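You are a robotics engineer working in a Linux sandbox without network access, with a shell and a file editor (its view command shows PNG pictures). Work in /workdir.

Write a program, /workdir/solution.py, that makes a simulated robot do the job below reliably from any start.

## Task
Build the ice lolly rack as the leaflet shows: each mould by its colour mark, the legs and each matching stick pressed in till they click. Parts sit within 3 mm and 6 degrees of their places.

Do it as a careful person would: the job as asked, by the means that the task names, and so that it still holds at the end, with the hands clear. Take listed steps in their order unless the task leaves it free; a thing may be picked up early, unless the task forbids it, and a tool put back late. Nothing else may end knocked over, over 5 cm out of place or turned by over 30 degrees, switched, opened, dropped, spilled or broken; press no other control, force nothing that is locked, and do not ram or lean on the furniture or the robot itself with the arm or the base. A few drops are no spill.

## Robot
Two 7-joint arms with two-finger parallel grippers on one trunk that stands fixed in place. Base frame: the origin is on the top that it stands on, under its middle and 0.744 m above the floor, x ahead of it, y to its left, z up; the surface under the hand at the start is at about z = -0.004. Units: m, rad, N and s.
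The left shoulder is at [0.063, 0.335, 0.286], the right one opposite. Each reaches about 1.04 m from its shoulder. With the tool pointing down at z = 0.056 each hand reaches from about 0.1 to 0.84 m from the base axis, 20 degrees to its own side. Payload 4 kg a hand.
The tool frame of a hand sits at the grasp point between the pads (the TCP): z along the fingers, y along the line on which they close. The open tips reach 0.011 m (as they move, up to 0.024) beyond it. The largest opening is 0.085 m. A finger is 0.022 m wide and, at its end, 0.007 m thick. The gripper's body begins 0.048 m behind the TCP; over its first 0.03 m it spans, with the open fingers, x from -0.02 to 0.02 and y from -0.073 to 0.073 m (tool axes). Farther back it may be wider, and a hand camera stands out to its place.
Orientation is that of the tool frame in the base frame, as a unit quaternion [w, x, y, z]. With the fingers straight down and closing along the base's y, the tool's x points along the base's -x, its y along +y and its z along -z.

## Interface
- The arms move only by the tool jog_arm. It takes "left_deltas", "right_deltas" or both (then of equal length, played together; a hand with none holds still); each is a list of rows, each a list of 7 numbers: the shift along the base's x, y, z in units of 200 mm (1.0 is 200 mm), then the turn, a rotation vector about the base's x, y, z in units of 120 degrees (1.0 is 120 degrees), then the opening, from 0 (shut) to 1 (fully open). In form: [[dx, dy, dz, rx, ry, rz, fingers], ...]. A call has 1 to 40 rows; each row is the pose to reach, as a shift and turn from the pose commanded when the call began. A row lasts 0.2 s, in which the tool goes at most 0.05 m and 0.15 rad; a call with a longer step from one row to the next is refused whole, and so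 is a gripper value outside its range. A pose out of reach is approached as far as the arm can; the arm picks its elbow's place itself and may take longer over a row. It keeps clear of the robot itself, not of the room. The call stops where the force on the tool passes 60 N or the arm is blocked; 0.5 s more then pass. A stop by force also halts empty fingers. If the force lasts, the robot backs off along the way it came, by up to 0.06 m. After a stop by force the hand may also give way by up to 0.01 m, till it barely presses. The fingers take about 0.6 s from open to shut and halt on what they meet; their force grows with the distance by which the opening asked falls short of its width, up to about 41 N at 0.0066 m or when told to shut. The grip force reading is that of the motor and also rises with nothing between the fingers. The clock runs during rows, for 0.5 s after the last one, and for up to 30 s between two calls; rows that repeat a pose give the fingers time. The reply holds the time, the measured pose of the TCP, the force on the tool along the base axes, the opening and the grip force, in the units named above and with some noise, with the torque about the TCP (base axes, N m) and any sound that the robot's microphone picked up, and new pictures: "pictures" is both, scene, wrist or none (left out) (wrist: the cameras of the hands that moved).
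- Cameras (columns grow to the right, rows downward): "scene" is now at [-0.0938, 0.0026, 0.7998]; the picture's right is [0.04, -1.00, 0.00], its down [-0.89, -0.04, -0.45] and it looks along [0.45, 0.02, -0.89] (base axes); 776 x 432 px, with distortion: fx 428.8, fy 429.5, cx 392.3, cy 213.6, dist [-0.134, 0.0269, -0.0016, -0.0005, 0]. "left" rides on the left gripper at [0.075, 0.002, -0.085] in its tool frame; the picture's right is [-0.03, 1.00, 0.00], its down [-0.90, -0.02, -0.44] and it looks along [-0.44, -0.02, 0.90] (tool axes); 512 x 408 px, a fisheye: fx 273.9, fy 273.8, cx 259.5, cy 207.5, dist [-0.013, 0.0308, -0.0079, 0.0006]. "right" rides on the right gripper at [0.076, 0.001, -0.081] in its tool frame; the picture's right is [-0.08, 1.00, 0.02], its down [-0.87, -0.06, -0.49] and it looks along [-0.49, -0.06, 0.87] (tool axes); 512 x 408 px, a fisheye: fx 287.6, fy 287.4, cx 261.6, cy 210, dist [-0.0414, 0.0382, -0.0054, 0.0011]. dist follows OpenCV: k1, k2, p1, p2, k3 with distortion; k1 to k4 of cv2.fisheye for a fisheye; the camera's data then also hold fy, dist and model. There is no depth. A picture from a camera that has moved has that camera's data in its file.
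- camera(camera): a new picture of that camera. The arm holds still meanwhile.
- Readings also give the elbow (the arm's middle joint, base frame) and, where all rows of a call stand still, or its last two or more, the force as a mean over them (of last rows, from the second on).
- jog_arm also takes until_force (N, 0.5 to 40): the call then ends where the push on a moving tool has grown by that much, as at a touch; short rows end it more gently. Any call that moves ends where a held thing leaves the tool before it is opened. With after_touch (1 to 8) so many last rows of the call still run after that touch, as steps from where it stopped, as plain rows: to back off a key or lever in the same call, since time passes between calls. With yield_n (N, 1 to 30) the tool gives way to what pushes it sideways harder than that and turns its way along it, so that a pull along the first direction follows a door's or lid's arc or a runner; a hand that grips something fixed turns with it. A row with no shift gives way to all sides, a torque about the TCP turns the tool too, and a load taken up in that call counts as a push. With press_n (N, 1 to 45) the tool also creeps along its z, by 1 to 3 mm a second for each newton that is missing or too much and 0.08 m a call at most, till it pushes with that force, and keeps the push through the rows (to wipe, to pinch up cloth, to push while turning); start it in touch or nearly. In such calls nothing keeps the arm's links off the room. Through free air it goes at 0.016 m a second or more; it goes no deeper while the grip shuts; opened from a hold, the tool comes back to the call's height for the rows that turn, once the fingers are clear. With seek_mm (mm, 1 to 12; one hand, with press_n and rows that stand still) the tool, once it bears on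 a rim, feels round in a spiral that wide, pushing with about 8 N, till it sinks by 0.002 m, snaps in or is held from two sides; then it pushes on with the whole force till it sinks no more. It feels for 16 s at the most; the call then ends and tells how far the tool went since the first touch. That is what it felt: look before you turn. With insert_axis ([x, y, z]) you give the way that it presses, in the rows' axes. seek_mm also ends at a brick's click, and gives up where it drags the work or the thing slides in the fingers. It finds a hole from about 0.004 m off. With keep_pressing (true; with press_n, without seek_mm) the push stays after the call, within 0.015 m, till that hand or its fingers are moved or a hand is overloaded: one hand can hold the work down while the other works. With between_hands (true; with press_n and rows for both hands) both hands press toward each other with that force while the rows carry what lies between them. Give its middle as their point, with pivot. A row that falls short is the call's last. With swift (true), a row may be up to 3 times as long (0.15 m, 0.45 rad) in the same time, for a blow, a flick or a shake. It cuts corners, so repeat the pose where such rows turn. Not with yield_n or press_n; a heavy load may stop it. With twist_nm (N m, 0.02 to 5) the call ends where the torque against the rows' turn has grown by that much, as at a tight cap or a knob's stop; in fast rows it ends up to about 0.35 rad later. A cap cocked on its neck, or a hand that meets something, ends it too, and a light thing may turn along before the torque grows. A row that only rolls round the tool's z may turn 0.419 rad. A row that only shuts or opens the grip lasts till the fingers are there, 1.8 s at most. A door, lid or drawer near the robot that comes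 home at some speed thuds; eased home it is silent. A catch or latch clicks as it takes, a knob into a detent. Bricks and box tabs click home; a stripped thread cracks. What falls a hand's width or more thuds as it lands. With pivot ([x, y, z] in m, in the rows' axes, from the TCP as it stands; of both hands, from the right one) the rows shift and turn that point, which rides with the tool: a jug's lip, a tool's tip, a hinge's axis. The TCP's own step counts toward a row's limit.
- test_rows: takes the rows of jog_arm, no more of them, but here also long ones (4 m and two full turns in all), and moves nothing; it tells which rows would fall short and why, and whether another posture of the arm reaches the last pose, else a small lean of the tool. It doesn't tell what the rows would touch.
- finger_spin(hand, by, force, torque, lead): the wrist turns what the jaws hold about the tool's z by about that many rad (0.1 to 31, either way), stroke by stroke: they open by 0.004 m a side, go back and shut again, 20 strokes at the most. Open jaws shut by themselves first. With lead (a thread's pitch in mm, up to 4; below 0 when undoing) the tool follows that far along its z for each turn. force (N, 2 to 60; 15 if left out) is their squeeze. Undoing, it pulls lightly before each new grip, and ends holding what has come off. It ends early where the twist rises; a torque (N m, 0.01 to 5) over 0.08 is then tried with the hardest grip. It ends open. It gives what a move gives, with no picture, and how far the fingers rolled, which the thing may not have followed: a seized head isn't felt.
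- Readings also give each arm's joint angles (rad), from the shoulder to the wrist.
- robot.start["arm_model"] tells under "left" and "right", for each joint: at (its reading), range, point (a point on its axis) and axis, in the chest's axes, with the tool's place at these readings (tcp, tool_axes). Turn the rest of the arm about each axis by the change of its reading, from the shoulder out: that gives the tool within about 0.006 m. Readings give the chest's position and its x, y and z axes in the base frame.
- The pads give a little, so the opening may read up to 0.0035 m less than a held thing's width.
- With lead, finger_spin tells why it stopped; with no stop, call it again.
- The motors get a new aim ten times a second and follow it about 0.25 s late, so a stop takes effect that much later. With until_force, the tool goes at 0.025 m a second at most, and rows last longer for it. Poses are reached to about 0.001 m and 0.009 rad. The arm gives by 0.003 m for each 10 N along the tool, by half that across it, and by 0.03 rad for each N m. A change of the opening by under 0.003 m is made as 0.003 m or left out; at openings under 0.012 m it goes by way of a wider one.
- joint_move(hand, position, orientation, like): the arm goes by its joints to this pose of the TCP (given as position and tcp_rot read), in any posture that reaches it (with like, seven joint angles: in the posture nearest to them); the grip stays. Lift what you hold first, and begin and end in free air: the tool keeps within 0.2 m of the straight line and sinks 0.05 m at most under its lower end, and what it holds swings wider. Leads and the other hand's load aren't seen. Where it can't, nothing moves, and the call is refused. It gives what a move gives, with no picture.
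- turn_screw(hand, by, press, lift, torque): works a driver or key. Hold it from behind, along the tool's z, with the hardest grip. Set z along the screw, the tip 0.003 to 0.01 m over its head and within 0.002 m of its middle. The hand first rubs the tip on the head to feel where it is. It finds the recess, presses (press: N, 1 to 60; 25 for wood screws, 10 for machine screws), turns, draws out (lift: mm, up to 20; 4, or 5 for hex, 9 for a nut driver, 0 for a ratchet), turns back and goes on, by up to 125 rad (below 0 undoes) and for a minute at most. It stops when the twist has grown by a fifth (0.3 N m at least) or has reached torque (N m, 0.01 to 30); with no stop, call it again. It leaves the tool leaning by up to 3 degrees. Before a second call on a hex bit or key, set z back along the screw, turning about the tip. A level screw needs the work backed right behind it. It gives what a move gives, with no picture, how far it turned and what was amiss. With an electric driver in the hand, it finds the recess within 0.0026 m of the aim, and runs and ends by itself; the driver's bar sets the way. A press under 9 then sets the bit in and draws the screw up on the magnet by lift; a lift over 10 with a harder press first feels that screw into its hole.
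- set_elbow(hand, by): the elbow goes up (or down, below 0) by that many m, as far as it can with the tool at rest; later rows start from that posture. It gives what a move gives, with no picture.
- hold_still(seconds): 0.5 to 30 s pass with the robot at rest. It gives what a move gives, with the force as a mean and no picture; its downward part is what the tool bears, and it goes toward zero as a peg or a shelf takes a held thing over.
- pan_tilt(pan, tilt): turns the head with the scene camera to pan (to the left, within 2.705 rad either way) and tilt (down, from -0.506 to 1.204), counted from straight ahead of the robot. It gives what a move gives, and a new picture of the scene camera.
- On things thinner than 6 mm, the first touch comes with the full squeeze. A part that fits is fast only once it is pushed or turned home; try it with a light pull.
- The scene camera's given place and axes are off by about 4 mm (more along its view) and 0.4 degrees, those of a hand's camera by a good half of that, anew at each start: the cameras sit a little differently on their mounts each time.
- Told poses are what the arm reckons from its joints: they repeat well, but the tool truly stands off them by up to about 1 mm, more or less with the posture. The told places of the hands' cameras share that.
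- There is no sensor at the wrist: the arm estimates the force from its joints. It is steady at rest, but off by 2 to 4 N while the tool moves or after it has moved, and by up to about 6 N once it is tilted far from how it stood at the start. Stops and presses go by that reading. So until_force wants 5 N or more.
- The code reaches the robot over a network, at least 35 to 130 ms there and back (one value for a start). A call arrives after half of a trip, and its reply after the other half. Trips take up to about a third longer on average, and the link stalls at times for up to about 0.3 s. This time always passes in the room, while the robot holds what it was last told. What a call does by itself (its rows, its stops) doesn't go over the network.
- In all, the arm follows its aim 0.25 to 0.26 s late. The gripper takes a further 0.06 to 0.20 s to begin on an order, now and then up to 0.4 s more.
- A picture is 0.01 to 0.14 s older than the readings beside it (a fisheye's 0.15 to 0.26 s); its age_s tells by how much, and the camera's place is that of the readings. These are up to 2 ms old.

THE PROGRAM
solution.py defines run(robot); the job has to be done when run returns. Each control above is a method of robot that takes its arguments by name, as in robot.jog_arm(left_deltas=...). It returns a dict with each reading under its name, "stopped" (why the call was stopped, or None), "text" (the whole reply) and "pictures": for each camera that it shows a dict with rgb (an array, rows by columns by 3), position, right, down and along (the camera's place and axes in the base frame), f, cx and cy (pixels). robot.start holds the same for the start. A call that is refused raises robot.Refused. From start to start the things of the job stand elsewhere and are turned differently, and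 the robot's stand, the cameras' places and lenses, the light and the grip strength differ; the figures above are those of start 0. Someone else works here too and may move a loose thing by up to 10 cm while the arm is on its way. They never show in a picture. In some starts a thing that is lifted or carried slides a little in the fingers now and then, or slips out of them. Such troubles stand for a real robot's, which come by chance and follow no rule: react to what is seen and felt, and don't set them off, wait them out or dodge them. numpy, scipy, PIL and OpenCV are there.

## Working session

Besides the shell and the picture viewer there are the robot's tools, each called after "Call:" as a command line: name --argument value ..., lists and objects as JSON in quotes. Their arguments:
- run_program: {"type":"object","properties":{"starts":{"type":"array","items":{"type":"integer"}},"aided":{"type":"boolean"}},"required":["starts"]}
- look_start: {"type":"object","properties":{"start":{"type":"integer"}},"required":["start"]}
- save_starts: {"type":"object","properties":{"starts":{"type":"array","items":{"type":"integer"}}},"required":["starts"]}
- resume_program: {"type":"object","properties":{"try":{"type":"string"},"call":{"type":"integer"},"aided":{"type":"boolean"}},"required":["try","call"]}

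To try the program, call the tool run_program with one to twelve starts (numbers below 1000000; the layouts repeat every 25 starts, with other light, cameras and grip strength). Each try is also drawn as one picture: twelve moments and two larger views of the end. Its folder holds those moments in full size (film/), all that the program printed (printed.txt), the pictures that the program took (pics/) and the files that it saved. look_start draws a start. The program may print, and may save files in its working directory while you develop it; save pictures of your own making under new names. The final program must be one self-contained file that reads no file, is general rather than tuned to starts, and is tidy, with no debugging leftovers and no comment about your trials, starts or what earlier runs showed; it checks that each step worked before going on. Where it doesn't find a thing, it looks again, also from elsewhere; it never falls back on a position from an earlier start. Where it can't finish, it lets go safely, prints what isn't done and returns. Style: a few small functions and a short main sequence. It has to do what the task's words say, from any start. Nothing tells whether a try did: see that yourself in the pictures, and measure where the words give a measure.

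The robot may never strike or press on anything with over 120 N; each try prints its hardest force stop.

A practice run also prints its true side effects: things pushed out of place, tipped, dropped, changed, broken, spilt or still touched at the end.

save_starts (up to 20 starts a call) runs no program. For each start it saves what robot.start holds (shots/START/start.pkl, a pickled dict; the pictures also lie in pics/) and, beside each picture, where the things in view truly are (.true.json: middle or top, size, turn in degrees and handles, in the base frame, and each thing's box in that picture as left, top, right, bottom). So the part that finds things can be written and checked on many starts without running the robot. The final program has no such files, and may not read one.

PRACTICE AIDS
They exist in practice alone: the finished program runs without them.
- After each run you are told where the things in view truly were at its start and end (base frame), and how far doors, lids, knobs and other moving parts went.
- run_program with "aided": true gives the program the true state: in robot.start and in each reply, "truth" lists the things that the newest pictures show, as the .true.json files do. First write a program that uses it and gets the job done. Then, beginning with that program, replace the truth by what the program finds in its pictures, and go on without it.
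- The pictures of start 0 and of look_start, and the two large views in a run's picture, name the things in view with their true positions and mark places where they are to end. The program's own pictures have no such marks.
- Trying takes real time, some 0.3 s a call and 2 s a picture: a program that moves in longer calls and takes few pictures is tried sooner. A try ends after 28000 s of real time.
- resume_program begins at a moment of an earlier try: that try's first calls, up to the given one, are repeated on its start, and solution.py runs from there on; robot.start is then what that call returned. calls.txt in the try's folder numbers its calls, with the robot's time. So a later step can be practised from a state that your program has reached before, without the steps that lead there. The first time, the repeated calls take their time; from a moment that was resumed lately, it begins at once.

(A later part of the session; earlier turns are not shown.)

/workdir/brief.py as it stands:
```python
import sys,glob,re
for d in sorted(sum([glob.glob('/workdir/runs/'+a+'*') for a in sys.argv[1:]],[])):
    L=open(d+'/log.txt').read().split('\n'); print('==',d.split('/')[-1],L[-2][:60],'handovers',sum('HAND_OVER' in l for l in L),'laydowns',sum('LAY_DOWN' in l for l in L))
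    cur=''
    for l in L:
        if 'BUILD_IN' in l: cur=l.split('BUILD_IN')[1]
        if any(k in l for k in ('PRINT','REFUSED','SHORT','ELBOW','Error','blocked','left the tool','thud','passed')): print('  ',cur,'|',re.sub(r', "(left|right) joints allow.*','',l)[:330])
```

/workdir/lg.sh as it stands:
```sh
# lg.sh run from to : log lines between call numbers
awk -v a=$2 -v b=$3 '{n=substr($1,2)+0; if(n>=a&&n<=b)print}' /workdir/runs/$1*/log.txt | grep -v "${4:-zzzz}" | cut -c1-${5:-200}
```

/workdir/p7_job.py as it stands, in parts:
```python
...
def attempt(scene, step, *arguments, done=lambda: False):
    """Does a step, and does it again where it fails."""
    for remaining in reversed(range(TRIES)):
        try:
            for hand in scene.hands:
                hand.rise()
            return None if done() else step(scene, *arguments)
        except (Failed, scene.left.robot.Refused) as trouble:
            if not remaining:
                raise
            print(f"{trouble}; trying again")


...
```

```bash
cd /workdir; python brief.py 028 | grep -v "REFUSED\|SHORT" | sed 's/; trying again//; s/pos \[/[/; s/open [0-9.]* heard//' | cut -c1-130
```

```text
== 028_start300 [403 892] END handovers 0 laydowns 2
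    leg | [186 402]    right {} [0.3305, -0.4969, 0.3298] F [-0.4, -0.1, -0.2]  thud the held thing left the tool
    leg | [186 402] PRINT the leg slipped out of the fingers
    leg | [212 464]    ELBOW [0.0412, -0.6308, 0.5801] [ 0.3449 -0.0771 -0.0048]
    leg | [213 466]    ELBOW [0.009, -0.644, 0.5609] [ 0.3449 -0.0771 -0.0048]
    leg | [214 468]    ELBOW [0.0087, -0.645, 0.56] [ 0.3449 -0.0771 -0.0048]
    leg | [214 468] PRINT something is in the way to the leg
    leg | [239 512] PRINT there is no room to take the leg
    leg | [302 632] PRINT there is no room to take the leg
    leg | [320 693] PRINT there is no room to take the leg
    leg | [337 734] PRINT there is no room to take the leg
    leg | [353 770] PRINT there is no room to take the leg
    leg | [370 811] PRINT there is no room to take the leg
    leg | [386 847] PRINT there is no room to take the leg
    leg | [402 883] PRINT stopped, as there is no room to take the leg; not built in: leg, leg, plate, teal mould, blue mould, pur
== 028_start301 [908 1779] END handovers 4 laydowns 1
    purple stick | [540 1046]    left {'until_force': 10} [0.5389, 0.4642, 0.0422] F [-0.5, 2.1, 6.2]  None the held thing left th
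    purple stick | [543 1050] PRINT the purple stick is caught
== 028_start306 [978 2032] END handovers 3 laydowns 3
    yellow stick | [790 1628]    left {} [0.4325, 0.7581, 0.044] F [-1.4, 2.4, 2.1]  None the held thing left the tool
    yellow stick | [791 1630] PRINT the fingers missed the yellow stick
    yellow stick | [823 1694]    left {} [0.4349, 0.7239, 0.122] F [-0.7, 1.8, 1.4]  None the held thing left the tool
    yellow stick | [823 1694] PRINT the yellow stick slipped out of the fingers
== 028_start308 [343 717] END handovers 0 laydowns 0
    leg | [162 329] PRINT the leg did not go home
    leg | [246 508] PRINT the fingers missed the leg
    leg | [281 583] PRINT the fingers missed the leg
    leg | [317 663] PRINT something is in the way to the leg
    leg | [325 680] PRINT the left arm did not get where it should
    leg | [327 685] PRINT the left arm did not get where it should
    leg | [333 695] PRINT the left arm did not get where it should
    leg | [335 701] PRINT the left arm did not get where it should
    leg | [341 711] PRINT the left arm did not get where it should
    leg | [343 717] PRINT stopped, as the left arm did not get where it should; not built in: leg, plate, teal mould, blue mould, 
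== 028_start314 [953 1914] END handovers 5 laydowns 3
== 028_start315 [56 96] END handovers 0 laydowns 0
    | [38 72]    right {} [0.3504, -0.4954, 0.3328] F [-0.9, 7.7, 4.9]  None the arm was blocked (hand on something outside)
    | [38 72] PRINT the right arm did not get where it should
    | [40 76]    right {} [0.3549, -0.4957, 0.3363] F [-0.3, 8.8, 2.3]  None the arm was blocked (forearm on something outside)
    | [40 76] PRINT the right arm did not get where it should
    | [42 78]    right {} [0.3556, -0.4962, 0.3396] F [-0.4, 7.7, 6.0]  None the arm was blocked (forearm on something outside)
    | [42 78] PRINT the right arm did not get where it should
    | [44 80]    right {} [0.3559, -0.4961, 0.342] F [-0.1, 8.4, 6.3]  None the arm was blocked (forearm on something outside)
    | [44 80] PRINT the right arm did not get where it should
    | [46 83]    right {} [0.3572, -0.496, 0.3454] F [-0.8, 5.8, 5.8]  None the arm was blocked (forearm on something outside)
    | [46 83] PRINT the right arm did not get where it should
    | [48 86]    right {} [0.3589, -0.4963, 0.3488] F [0.0, 8.2, 4.7]  None the force on the tool passed its limit at 62 N (the re
    | [48 86] PRINT the right arm did not get where it should
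    | [50 88]    right {} [0.359, -0.4957, 0.3488] F [0.5, 3.7, 3.5]  None the arm was blocked (forearm on something outside)
    | [50 88] PRINT the right arm did not get where it should
    | [52 91]    right {} [0.3604, -0.496, 0.351] F [0.5, 5.0, 4.8]  None the arm was blocked (forearm on something outside)
    | [52 91] PRINT the right arm did not get where it should
    | [54 93]    right {} [0.3592, -0.4992, 0.3482] F [-1.7, 5.4, -5.5]  None the force on the tool passed its limit at 67 N (the 
    | [54 93] PRINT the right arm did not get where it should
    | [56 96]    right {} [0.3576, -0.496, 0.3534] F [1.0, 8.3, 3.9]  None the arm was blocked (forearm on something outside)
    | [56 96] PRINT stopped, as the right arm did not get where it should; not built in: any part
== 028_start316 [1033 2165] END handovers 5 laydowns 4
    pink stick | [719 1492] PRINT the pink stick did not go home
== 028_start317 [959 1910] END handovers 4 laydowns 4
    orange stick | [812 1604] PRINT something is in the way to the orange stick
== 028_start318 [870 1705] END handovers 4 laydowns 2
== 028_start321 [826 1661] END handovers 2 laydowns 1
    green mould | [469 930]    right {'until_force': 8} [0.3504, -0.259, 0.1354] F [2.6, -0.6, -1.6]  None the held thing left the
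    green mould | [469 930] PRINT the green mould slipped out of the fingers
    yellow stick | [774 1548] PRINT the yellow stick did not go home
== 028_start322 [933 1905] END handovers 4 laydowns 3
== 028_start323 [1028 1985] END handovers 2 laydowns 2
    leg | [180 372]    left {} [0.2372, 0.273, 0.1546] F [0.3, -0.6, -1.4]  None the held thing left the tool
    leg | [180 372] PRINT the leg slipped out of the fingers
    leg | [206 415] PRINT there is no room to take the leg
    yellow stick | [881 1723] PRINT there is no room to take the yellow stick
    yellow stick | [897 1751] PRINT there is no room to take the yellow stick
    yellow stick | [914 1783] PRINT there is no room to take the yellow stick
    yellow stick | [930 1810] PRINT there is no room to take the yellow stick
    yellow stick | [946 1839] PRINT there is no room to take the yellow stick
    yellow stick | [962 1867] PRINT there is no room to take the yellow stick
    yellow stick | [979 1898] PRINT there is no room to take the yellow stick
    yellow stick | [995 1927] PRINT there is no room to take the yellow stick
    yellow stick | [1011 1955] PRINT there is no room to take the yellow stick
    yellow stick | [1027 1983] PRINT stopped, as there is no room to take the yellow stick; not built in: yellow stick, green stic
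```

```bash
cd /workdir && sh lg.sh 028_start315 0 38 "zzz" 180; python rp.py 028_start315 0.8 4 1 2 3 4
```

```text
[3 6]    joint_move left [-0.445, 0.482, -1.005, 1.485, 0.41, 1.395, 2.566] -> [0.211, 0.311, 0.017, 1.506, -0.003, 1.325, 2.018] [-0.1 -0.1  0.1] None
[5 11]    joint_move right [-0.236, 0.171, -0.429, 1.662, 0.073, 1.323, 1.36] -> [0.073, 0.148, -0.061, 1.67, 0.01, 1.319, 1.433] [ 0.1 -0.2  0.2] None
[11 23]   view 1 left (380.0,449.9,319.8 yaw 4.5 tilt 179.8)
[14 27]   view 2 left (379.8,149.9,319.8 yaw 62.1 tilt 179.8)
[14 27] calib left [-0.5711 -0.1547  0.829 ]
[15 29]    joint_move right [-0.105, -0.072, 0.143, 1.854, 0.009, 1.361, 0.243] -> [-0.105, -0.07, 0.143, 1.854, 0.009, 1.361, 0.258] [-0.1  0.1  0. ] None
[20 36]   view 3 right (380.0,-299.7,319.9 yaw -7.8 tilt 179.9)
[23 41]   view 4 right (380.0,-50.1,320.3 yaw -65.3 tilt 179.7)
[23 41] calib right [ 2.0807 -0.1129  4.0169]
[23 41] base 1.0495628636447516 (350.5,-186.5,19.2 yaw -87.2 tilt 0.0) table -0.0017886850799790563
[26 50]   view 5 right (336.8,-245.2,213.2 yaw -103.1 tilt 179.8)
[31 58]   view 6 right (409.8,-175.0,213.2 yaw 11.4 tilt 179.8)
[36 66]   view 7 right (314.9,-137.8,213.6 yaw 125.9 tilt 180.0)
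[38 72]    right {} pos [0.3504, -0.4954, 0.3328] F [-0.9, 7.7, 4.9] open 0.0844 heard None the arm was blocked (hand on something outside)
[38 72]    SHORT right want (330.0,-586.5,330.0 yaw 0.0 tilt 180.0) got (350.4,-495.4,332.8 yaw 7.5 tilt 174.9) [-0.028, 0.04, 0.609, 1.745, -0.115, 1.353, 0.792] ["right joints al
[38 72] PRINT the right arm did not get where it should; trying again
```

View /workdir/runs/028_start315/film.png

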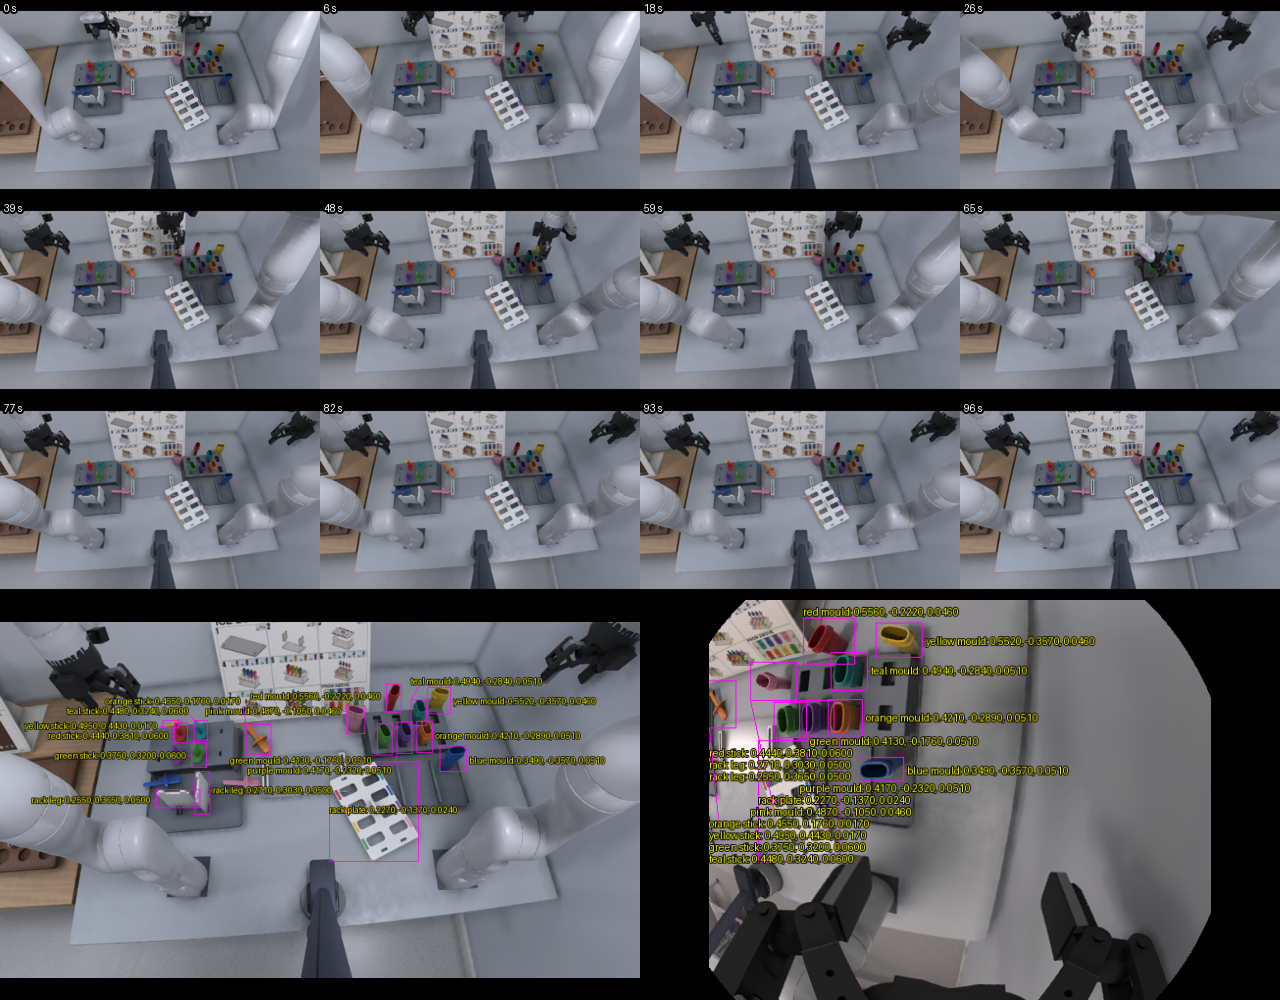

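```bash
cd /workdir && cat p1_*.py p2_*.py
```

```text
"""Builds the ice lolly rack in the leaflet's order: legs, plate, moulds, sticks.

Things are found in the hand cameras' pictures by matching their shapes. A part that
stands is taken from above by the hand that suits it best. A part that lies is pinched
by the left hand, turned upright and passed to the right one.
"""
from contextlib import suppress
from dataclasses import dataclass, field, replace
from functools import cached_property, lru_cache, partial
from itertools import product

import cv2
import numpy as np
from numpy.linalg import inv, norm
from scipy.spatial import ConvexHull
from scipy.spatial.transform import Rotation

MM = 0.001
HUES = {"teal": 178, "blue": 223, "purple": 273, "pink": 342,
        "red": 2, "orange": 23, "yellow": 46, "green": 112}
HOLES = {colour: (52 * (k % 4) - 78, 36 if k < 4 else -36) for k, colour in enumerate(HUES)}
SOCKETS = (-114, 114)


class Failed(Exception):
    """A step did not work."""


# ---------------------------------------------------------------- poses

def pose(at=(0, 0, 0), turn=(0, 0, 0)):
    frame = np.eye(4)
    frame[:3, :3] = cv2.Rodrigues(np.array(turn, float))[0]
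    frame[:3, 3] = at
    return frame


def level(at, yaw):
    return pose(at, (0, 0, yaw))


def downward(at, yaw):
    """A tool that points down, with its camera toward the yaw."""
    return level(at, yaw) @ pose(turn=(np.pi, 0, 0))


def raised(frame, by):
    return pose((0, 0, by)) @ frame


def moved_to(frame, at):
    return pose(at - frame[:3, 3]) @ frame


def apply(frame, points):
    return np.asarray(points, float) @ frame[:3, :3].T + frame[:3, 3]


def unit(vectors):
    return vectors / (norm(vectors, axis=-1, keepdims=True) + 1e-12)


def wrap(angle, period=2 * np.pi):
    return (angle + period / 2) % period - period / 2


def bearing(vector):
    return np.arctan2(vector[1], vector[0])


def tilt_of(frame):
    return np.arccos(np.clip(frame[2, 2], -1, 1))
< truncated lines 154-247 >
...elf):
        return np.vstack([self.samples[::3, 0]] + [solid.hull.points for solid in self.solids])

    def distance(self, points):
        return np.min([solid.distance(points) for solid in self.solids], axis=0)

    def gap(self, other, frame):
        """The distance to another shape at that pose in this one's frame; below 0 if they overlap."""
        return min(self.distance(apply(frame, other.points)).min(), other.distance(apply(inv(frame), self.points)).min())

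    def outline(self, eye):
        """Points, directions and ways out of the outline seen from the eye."""
        sight = self.samples[:, 0] - eye
        grazing = (self.samples[:, 2] * sight).sum(1) * (self.samples[:, 3] * sight).sum(1) < 0
        samples, owner, sight = self.samples[grazing], self.owner[grazing], sight[grazing]
        limit = np.where(owner < 0, norm(sight, axis=1) - MM, 1e3)
        free = np.ones(len(samples), bool)
        for k, solid in enumerate(self.solids):
            free &= (owner == k) | (solid.hit(eye, unit(sight)) > limit)
        return samples[free, 0], samples[free, 1], samples[free, 4]


def tip_reach(opening):
    """How far the finger tips reach beyond the TCP at an opening."""
    return np.sqrt(0.05715 ** 2 - (opening / 2 - 0.005) ** 2) - 0.0325


@lru_cache(maxsize=None)
def gripper_in_mm(opening):
    half, tip = opening / 2, tip_reach(opening * MM) / MM
    finger = [(22, half, half + 7, tip - 37, tip), (18, half + 7, half + 14, tip - 40, tip - 5),
              (40, half + 1, half + 32, tip - 60, tip - 38), (40, 10, 62 + half / 6, -95, tip - 55)]
    fingers = [box(length, outer - inner, back, front, (0, side * (inner + outer) / 2))
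               for length, inner, outer, back, front in finger for side in (1, -1)]
    palm, camera = box(72, 88, -140, -63), box(34, 32, -118, -80, (86, 0))
    return Shape(1, fingers + [palm, camera, box(125, 92, -185, -140, (17, 0)), oval(100, 100, -350, -185)])


def gripper(opening):
    return gripper_in_mm(round(opening / MM))
# ---------------------------------------------------------------- pictures

def sample(image, pixels):
    return cv2.remap(image, pixels.astype(np.float32), None, cv2.INTER_LINEAR)


def make_channel(rgb, name):
    """A picture of how much each pixel looks like what the name says."""
    if name in ("white", "shiny"):
        return rgb.min(2)
    if name == "dark":
        return -rgb.max(2)
    if name == "relief":
        light = np.log(rgb.min(2) + 0.15)
        return np.clip(4 * (cv2.GaussianBlur(light, (0, 0), 0.8) - cv2.GaussianBlur(light, (0, 0), 4)), -0.5, 0.5)
    hue, saturation, value = cv2.split(cv2.cvtColor(cv2.GaussianBlur(rgb, (0, 0), 0.7), cv2.COLOR_RGB2HSV))
    purity = saturation * value / (value + 0.1)
    if name == "plain":
        return -np.maximum(np.tanh(np.hypot(*np.gradient(np.log(value + 0.15))) / 0.05), purity > 0.3)
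    off = np.abs(wrap(hue - HUES[name], 360))
    rival = np.min([np.abs(wrap(hue - HUES[other], 360)) for other in HUES if other != name], axis=0)
    return purity * np.clip((rival - off) / 8 + 0.75, 0, 1) * np.clip((35 - off) / 10, 0, 1)


class View:
    """A fisheye picture, its camera's pose and how far each ray is free of known things."""

    COARSE = 4

    def __init__(self, picture, tool, opening):
        self.tool, self.opening, self.channels = tool, opening, {}
        axes = Rotation.from_matrix(np.column_stack([picture[way] for way in ("right", "down", "along")]))
        self.frame = self.told = pose(picture["position"], axes.as_rotvec())
        self.focal = np.array([picture["f"], picture["fy"]])
        self.centre = np.array([picture["cx"], picture["cy"]])
        self.lens = np.append(np.asarray(picture["dist"])[3::-1], 1)
        rgb = picture["rgb"].astype(np.float32)
        lit = rgb[::4, ::4].reshape(-1, 3)
        lit = lit[lit.mean(1) >= np.median(lit.mean(1))] + 1e-3
        self.rgb = (rgb / np.median(lit / lit.mean(1, keepdims=True), axis=0) / np.median(lit)).astype(np.float32)
        rows, columns = np.mgrid[:rgb.shape[0]:self.COARSE, :rgb.shape[1]:self.COARSE]
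        self.rays = self.directions(np.dstack([columns, rows]) + (self.COARSE - 1) / 2)
        self.hide_behind([])

    def channel(self, name):
        if name not in self.channels:
            self.channels[name] = make_channel(self.rgb, name).astype(np.float32)
        return self.channels[name]

    def directions(self, pixels):
        flat = (pixels - self.centre) / self.focal
        angle = radius = norm(flat, axis=-1, keepdims=True)
        for _ in range(6):
            angle = radius / np.polyval(self.lens, angle ** 2)
        return np.concatenate([unit(flat) * np.sin(angle), np.cos(angle)], -1)

    def project(self, points):
        local = (points - self.frame[:3, 3]) @ self.frame[:3, :3]
        radius = np.hypot(local[..., :1], local[..., 1:2]) + 1e-12
        angle = np.arctan2(radius, local[..., 2:])
        return self.centre + self.focal * local[..., :2] * (angle * np.polyval(self.lens, angle ** 2) / radius)

    def depth(self, shape, frame, grown=0.0):
        """How far each ray goes till it meets a shape; inf where it misses."""
        local = inv(frame) @ self.frame
        eye, rays = local[:3, 3], self.rays @ local[:3, :3].T
        near = eye @ eye - (rays @ eye) ** 2 < (shape.radius + 5 * MM) ** 2
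        depth = np.full(near.shape, np.inf, np.float32)
        for solid in shape.solids:
            depth[near] = np.minimum(depth[near], solid.hit(eye, rays[near], grown))
        return depth

    def hide_behind(self, bodies):
        self.free = np.where(self.rays[..., 2] > 0.55, 10, 0).astype(np.float32)
        self.free[[0, -1]] = self.free[:, [0, -1]] = 0
        for shape, frame in bodies:
            self.free = np.minimum(self.free, self.depth(shape, frame, 3 * MM) + 5 * MM)

    def sees(self, points, pixels):
        column, row = np.moveaxis(np.clip(pixels / self.COARSE, 0, np.array(self.free.shape[::-1]) - 1), -1, 0)
        return norm(points - self.frame[:3, 3], axis=-1) < self.free[row.astype(int), column.astype(int)]


# ---------------------------------------------------------------- matching shapes

@dataclass
class Look:
    """How a thing shows in pictures, and the ways in which it may rest."""

    shape: Shape
    rests: list
    channel: str = "white"      # in which its outline shows
    cue: str = "relief"         # in which it is searched for
    step: float = 2 * MM        # of the search
    period: float = np.pi       # of its turns about the vertical
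    tilt: float = 0.0           # how far it may lean from a rest
    guesses: int = 12           # how many of the search's finds are matched closely
    enough: float = 0.45        # the support from which it counts as found
    probes: list = None         # points where the cue is high, and low
    marks: dict = field(default_factory=dict)

    def __post_init__(self):
        if self.probes is None:
            samples = self.shape.samples[np.linspace(0, len(self.shape.samples) - 1, 80).astype(int)]
            self.probes = [samples[:, 0] + by * samples[:, 4] for by in (-2 * MM, 1.5 * self.step)]


@dataclass
class Match:
    """A pose, the share of its outline that lies on edges, and how many points of it are in sight."""

    frame: np.ndarray
    share: float = 0
    seen: int = 0

    @property
    def support(self):
        return self.share * self.seen / (self.seen + 10)


def match_edges(shape, frame, view, channel, reach):
    """For each outline point in sight: its place, its pull on the picture, the gap to the nearest edge."""
    points, along, out = shape.outline(apply(inv(frame), view.frame[:3, 3]))
    points = apply(frame, points)
    pixels = view.project(points)
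    seen = view.sees(points, pixels)
    if not seen.any():
        return np.zeros((0, 3)), np.zeros((0, 3)), np.zeros(0)
    points, pixels = points[seen], pixels[seen]
    slopes = (view.project(points[:, None] + 1e-5 * np.eye(3)) - pixels[:, None]) / 1e-5
    along, out = (np.einsum("ni,nij->nj", way[seen] @ frame[:3, :3].T, slopes) for way in (along, out))
    normal = unit(along[:, ::-1] * (1, -1))
    normal *= np.where((normal * out).sum(1) < 0, -1, 1)[:, None]
    steps = np.arange(-reach - 3, reach + 3.1, 0.5)
    profile = sample(view.channel(channel), pixels[:, None] + steps[:, None] * normal[:, None])
    fall = cv2.GaussianBlur(profile[:, :-2] - profile[:, 2:], (5, 1), 1.0)
    inside, outside = profile[:, :-12], profile[:, 12:]
    drop = inside - outside
    if channel == "shiny":      # in glare, either side may be the brighter one
        fall, drop = np.abs(fall), np.abs(drop)
    valid = drop > (np.maximum(0.12, outside / 2) if channel in HUES else 0.06)
    score = fall[:, 5:-5] * valid * np.exp(-(steps[6:-6] / reach) ** 2)
    best, each = score.argmax(1) + 5, np.arange(len(points))
    before, peak, after = (fall[each, best + k] for k in (-1, 0, 1))
    gap = steps[best + 1] + np.clip(0.25 * (after - before) / np.maximum(2 * peak - before - after, 1e-6), -1, 1)
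    return points, np.einsum("nij,nj->ni", slopes, normal), np.where(score.max(1) > 0.01, gap, 1e3)


def fit(shape, frame, views, channel, slack, reaches=(8, 6, 4, 3, 2, 2), axes=np.eye(3)):
    """Moves a shape onto its edges in the views.

    slack: how far it may shift along the axes, turn about them, and grow.
    """
    slack, moved = np.append(slack, 0.3), np.zeros(8)
    for reach in reaches:
        edges = [match_edges(shape, frame, view, channel, reach) for view in views]
        points, pull, gap = map(np.concatenate, zip(*edges))
        if len(gap) < 10:
            return Match(frame)
        arm = points - frame[:3, 3]
        slopes = np.column_stack([pull @ axes, np.cross(arm, pull) @ axes, (arm * pull).sum(1), np.ones(len(gap))])
        slopes, step = slopes * slack, np.zeros(8)
        for width in (1.5 * reach, reach, 0.75 * reach):
            weighted = slopes.T * np.clip(1 - ((gap - slopes @ step) / width) ** 2, 0, 1) ** 2 / reach
            step = np.linalg.solve(weighted @ slopes + np.eye(8), weighted @ gap - moved)
        moved[:7] += step[:7]
        shift, turn, (growth, _) = np.split(step * slack, (3, 6))
        frame = moved_to(pose(turn=axes @ turn) @ frame @ np.diag([1 + growth] * 3 + [1]), frame[:3, 3] + axes @ shift)
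    on_edge = np.abs(gap - slopes @ step) < np.maximum(1.2, 0.8 * MM * norm(pull, axis=1))
    return Match(frame, on_edge.mean(), max(len(edge[0]) for edge in edges))


class Evidence:
    """What the views show of a channel on a grid over an area, layer by layer."""

    def __init__(self, views, channel, area, step, border):
        self.views, self.channel, self.step, self.layers = views, channel, step, {}
        self.border = int(border / step) + 2
        self.xs, self.ys = (np.arange(low - self.border * step, high + (self.border + 1) * step, step)
                            for low, high in area)

    def layer(self, number):
        if number not in self.layers:
            points = np.stack(np.broadcast_arrays(self.xs[:, None], self.ys, self.step * number), -1)
            total, count = 0, 0.5
            for view in self.views:
                pixels = view.project(points)
                weight = view.sees(points, pixels) * (0.35 / norm(points - view.frame[:3, 3], axis=-1)) ** 2
                total, count = total + weight * sample(view.channel(self.channel), pixels), count + weight
            self.layers[number] = (total / count).astype(np.float32)
        return self.layers[number]

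    def mean_at(self, points):
        """The mean over the points, for each shift of them to a place in the area."""
        rows, columns = len(self.xs) - 2 * self.border, len(self.ys) - 2 * self.border
        total = np.zeros((rows, columns), np.float32)
        for row, column, layer in np.rint(points / self.step + (self.border, self.border, 0)).astype(int):
            total += self.layer(layer)[row:row + rows, column:column + columns]
        return total / len(points)

    def peaks(self, inside, outside, rest, yaws, count=4):
        """The shifts and turns of a resting shape at which its inside stands out most, with their scores."""
        best = turns = -1.0
        for yaw in yaws:
            frame = level((0, 0, 0), yaw) @ rest
            score = self.mean_at(apply(frame, inside)) - self.mean_at(apply(frame, outside))
            best, turns = np.maximum(score, best), np.where(score > best, yaw, turns)
        for _ in range(count):
            row, column = np.unravel_index(best.argmax(), best.shape)
            at = self.xs[row + self.border], self.ys[column + self.border], 0
            yield best[row, column], level(at, turns[row, column]) @ rest
            cv2.circle(best, (int(column), int(row)), int(0.02 / self.step), -1, -1)


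def marks_seen(marks, frame, views):
    """How clearly the views show the colour marks of a thing at that pose."""
    total = 0
    for view, (colour, at) in product(views, marks.items()):
        point = apply(frame, [[at]])
        pixel = view.project(point)
        total += (view.sees(point, pixel) * sample(view.channel(colour), pixel)).item()
    return total


def colour_covered(look, frame, views):
    """By how many patches of the views a shape at that pose covers more of its colour than of others."""
    total = 0
    for view in views:
        shade = cv2.resize(view.channel(look.channel), view.free.shape[::-1])
        total += (np.minimum(shade[view.depth(look.shape, frame) < view.free] / 0.15, 2) - 1).sum()
    return total


def recognise(look, views, area, table, vacant=lambda frame: True):
    """The best match of a look at a vacant place in the area; what lies is also tried end for end."""
    def best_of(guesses):
        slack = (0.01, 0.01, 0.003, look.tilt, look.tilt, 0.2, 0)
        matches = [(score, fit(look.shape, frame, views, look.channel, slack)) for score, frame in guesses]
        if look.cue in HUES:
            matches = [(colour_covered(look, match.frame, views), match) for _, match in matches]
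        return max(matches, key=lambda pair: (vacant(pair[1].frame), pair[0] * pair[1].support ** 2))[1]

    radius = norm(np.vstack(look.probes), axis=1).max()
    evidence = Evidence(views, look.cue, area, look.step, radius)
    yaws = np.arange(-look.period / 2, look.period / 2, 2 * look.step / radius)
    peaks = [peak for rest in look.rests for peak in evidence.peaks(*look.probes, raised(rest, table), yaws)]
    best = best_of(sorted(peaks, key=lambda peak: (vacant(peak[1]), peak[0]))[-look.guesses:])
    if look.cue in HUES and tilt_of(best.frame) > 0.6:
        best = best_of((0, best.frame @ pose(turn=(0, flip + swing, 0)) @ pose(turn=(nod, 0, 0)))
                       for flip, swing, nod in product((0, np.pi), (0, -0.3, 0.3), (0, -0.3, 0.3)))
    best.frame = max(best.frame, best.frame @ level((0, 0, 0), np.pi), key=lambda frame: marks_seen(look.marks, frame, views))
    return best
```

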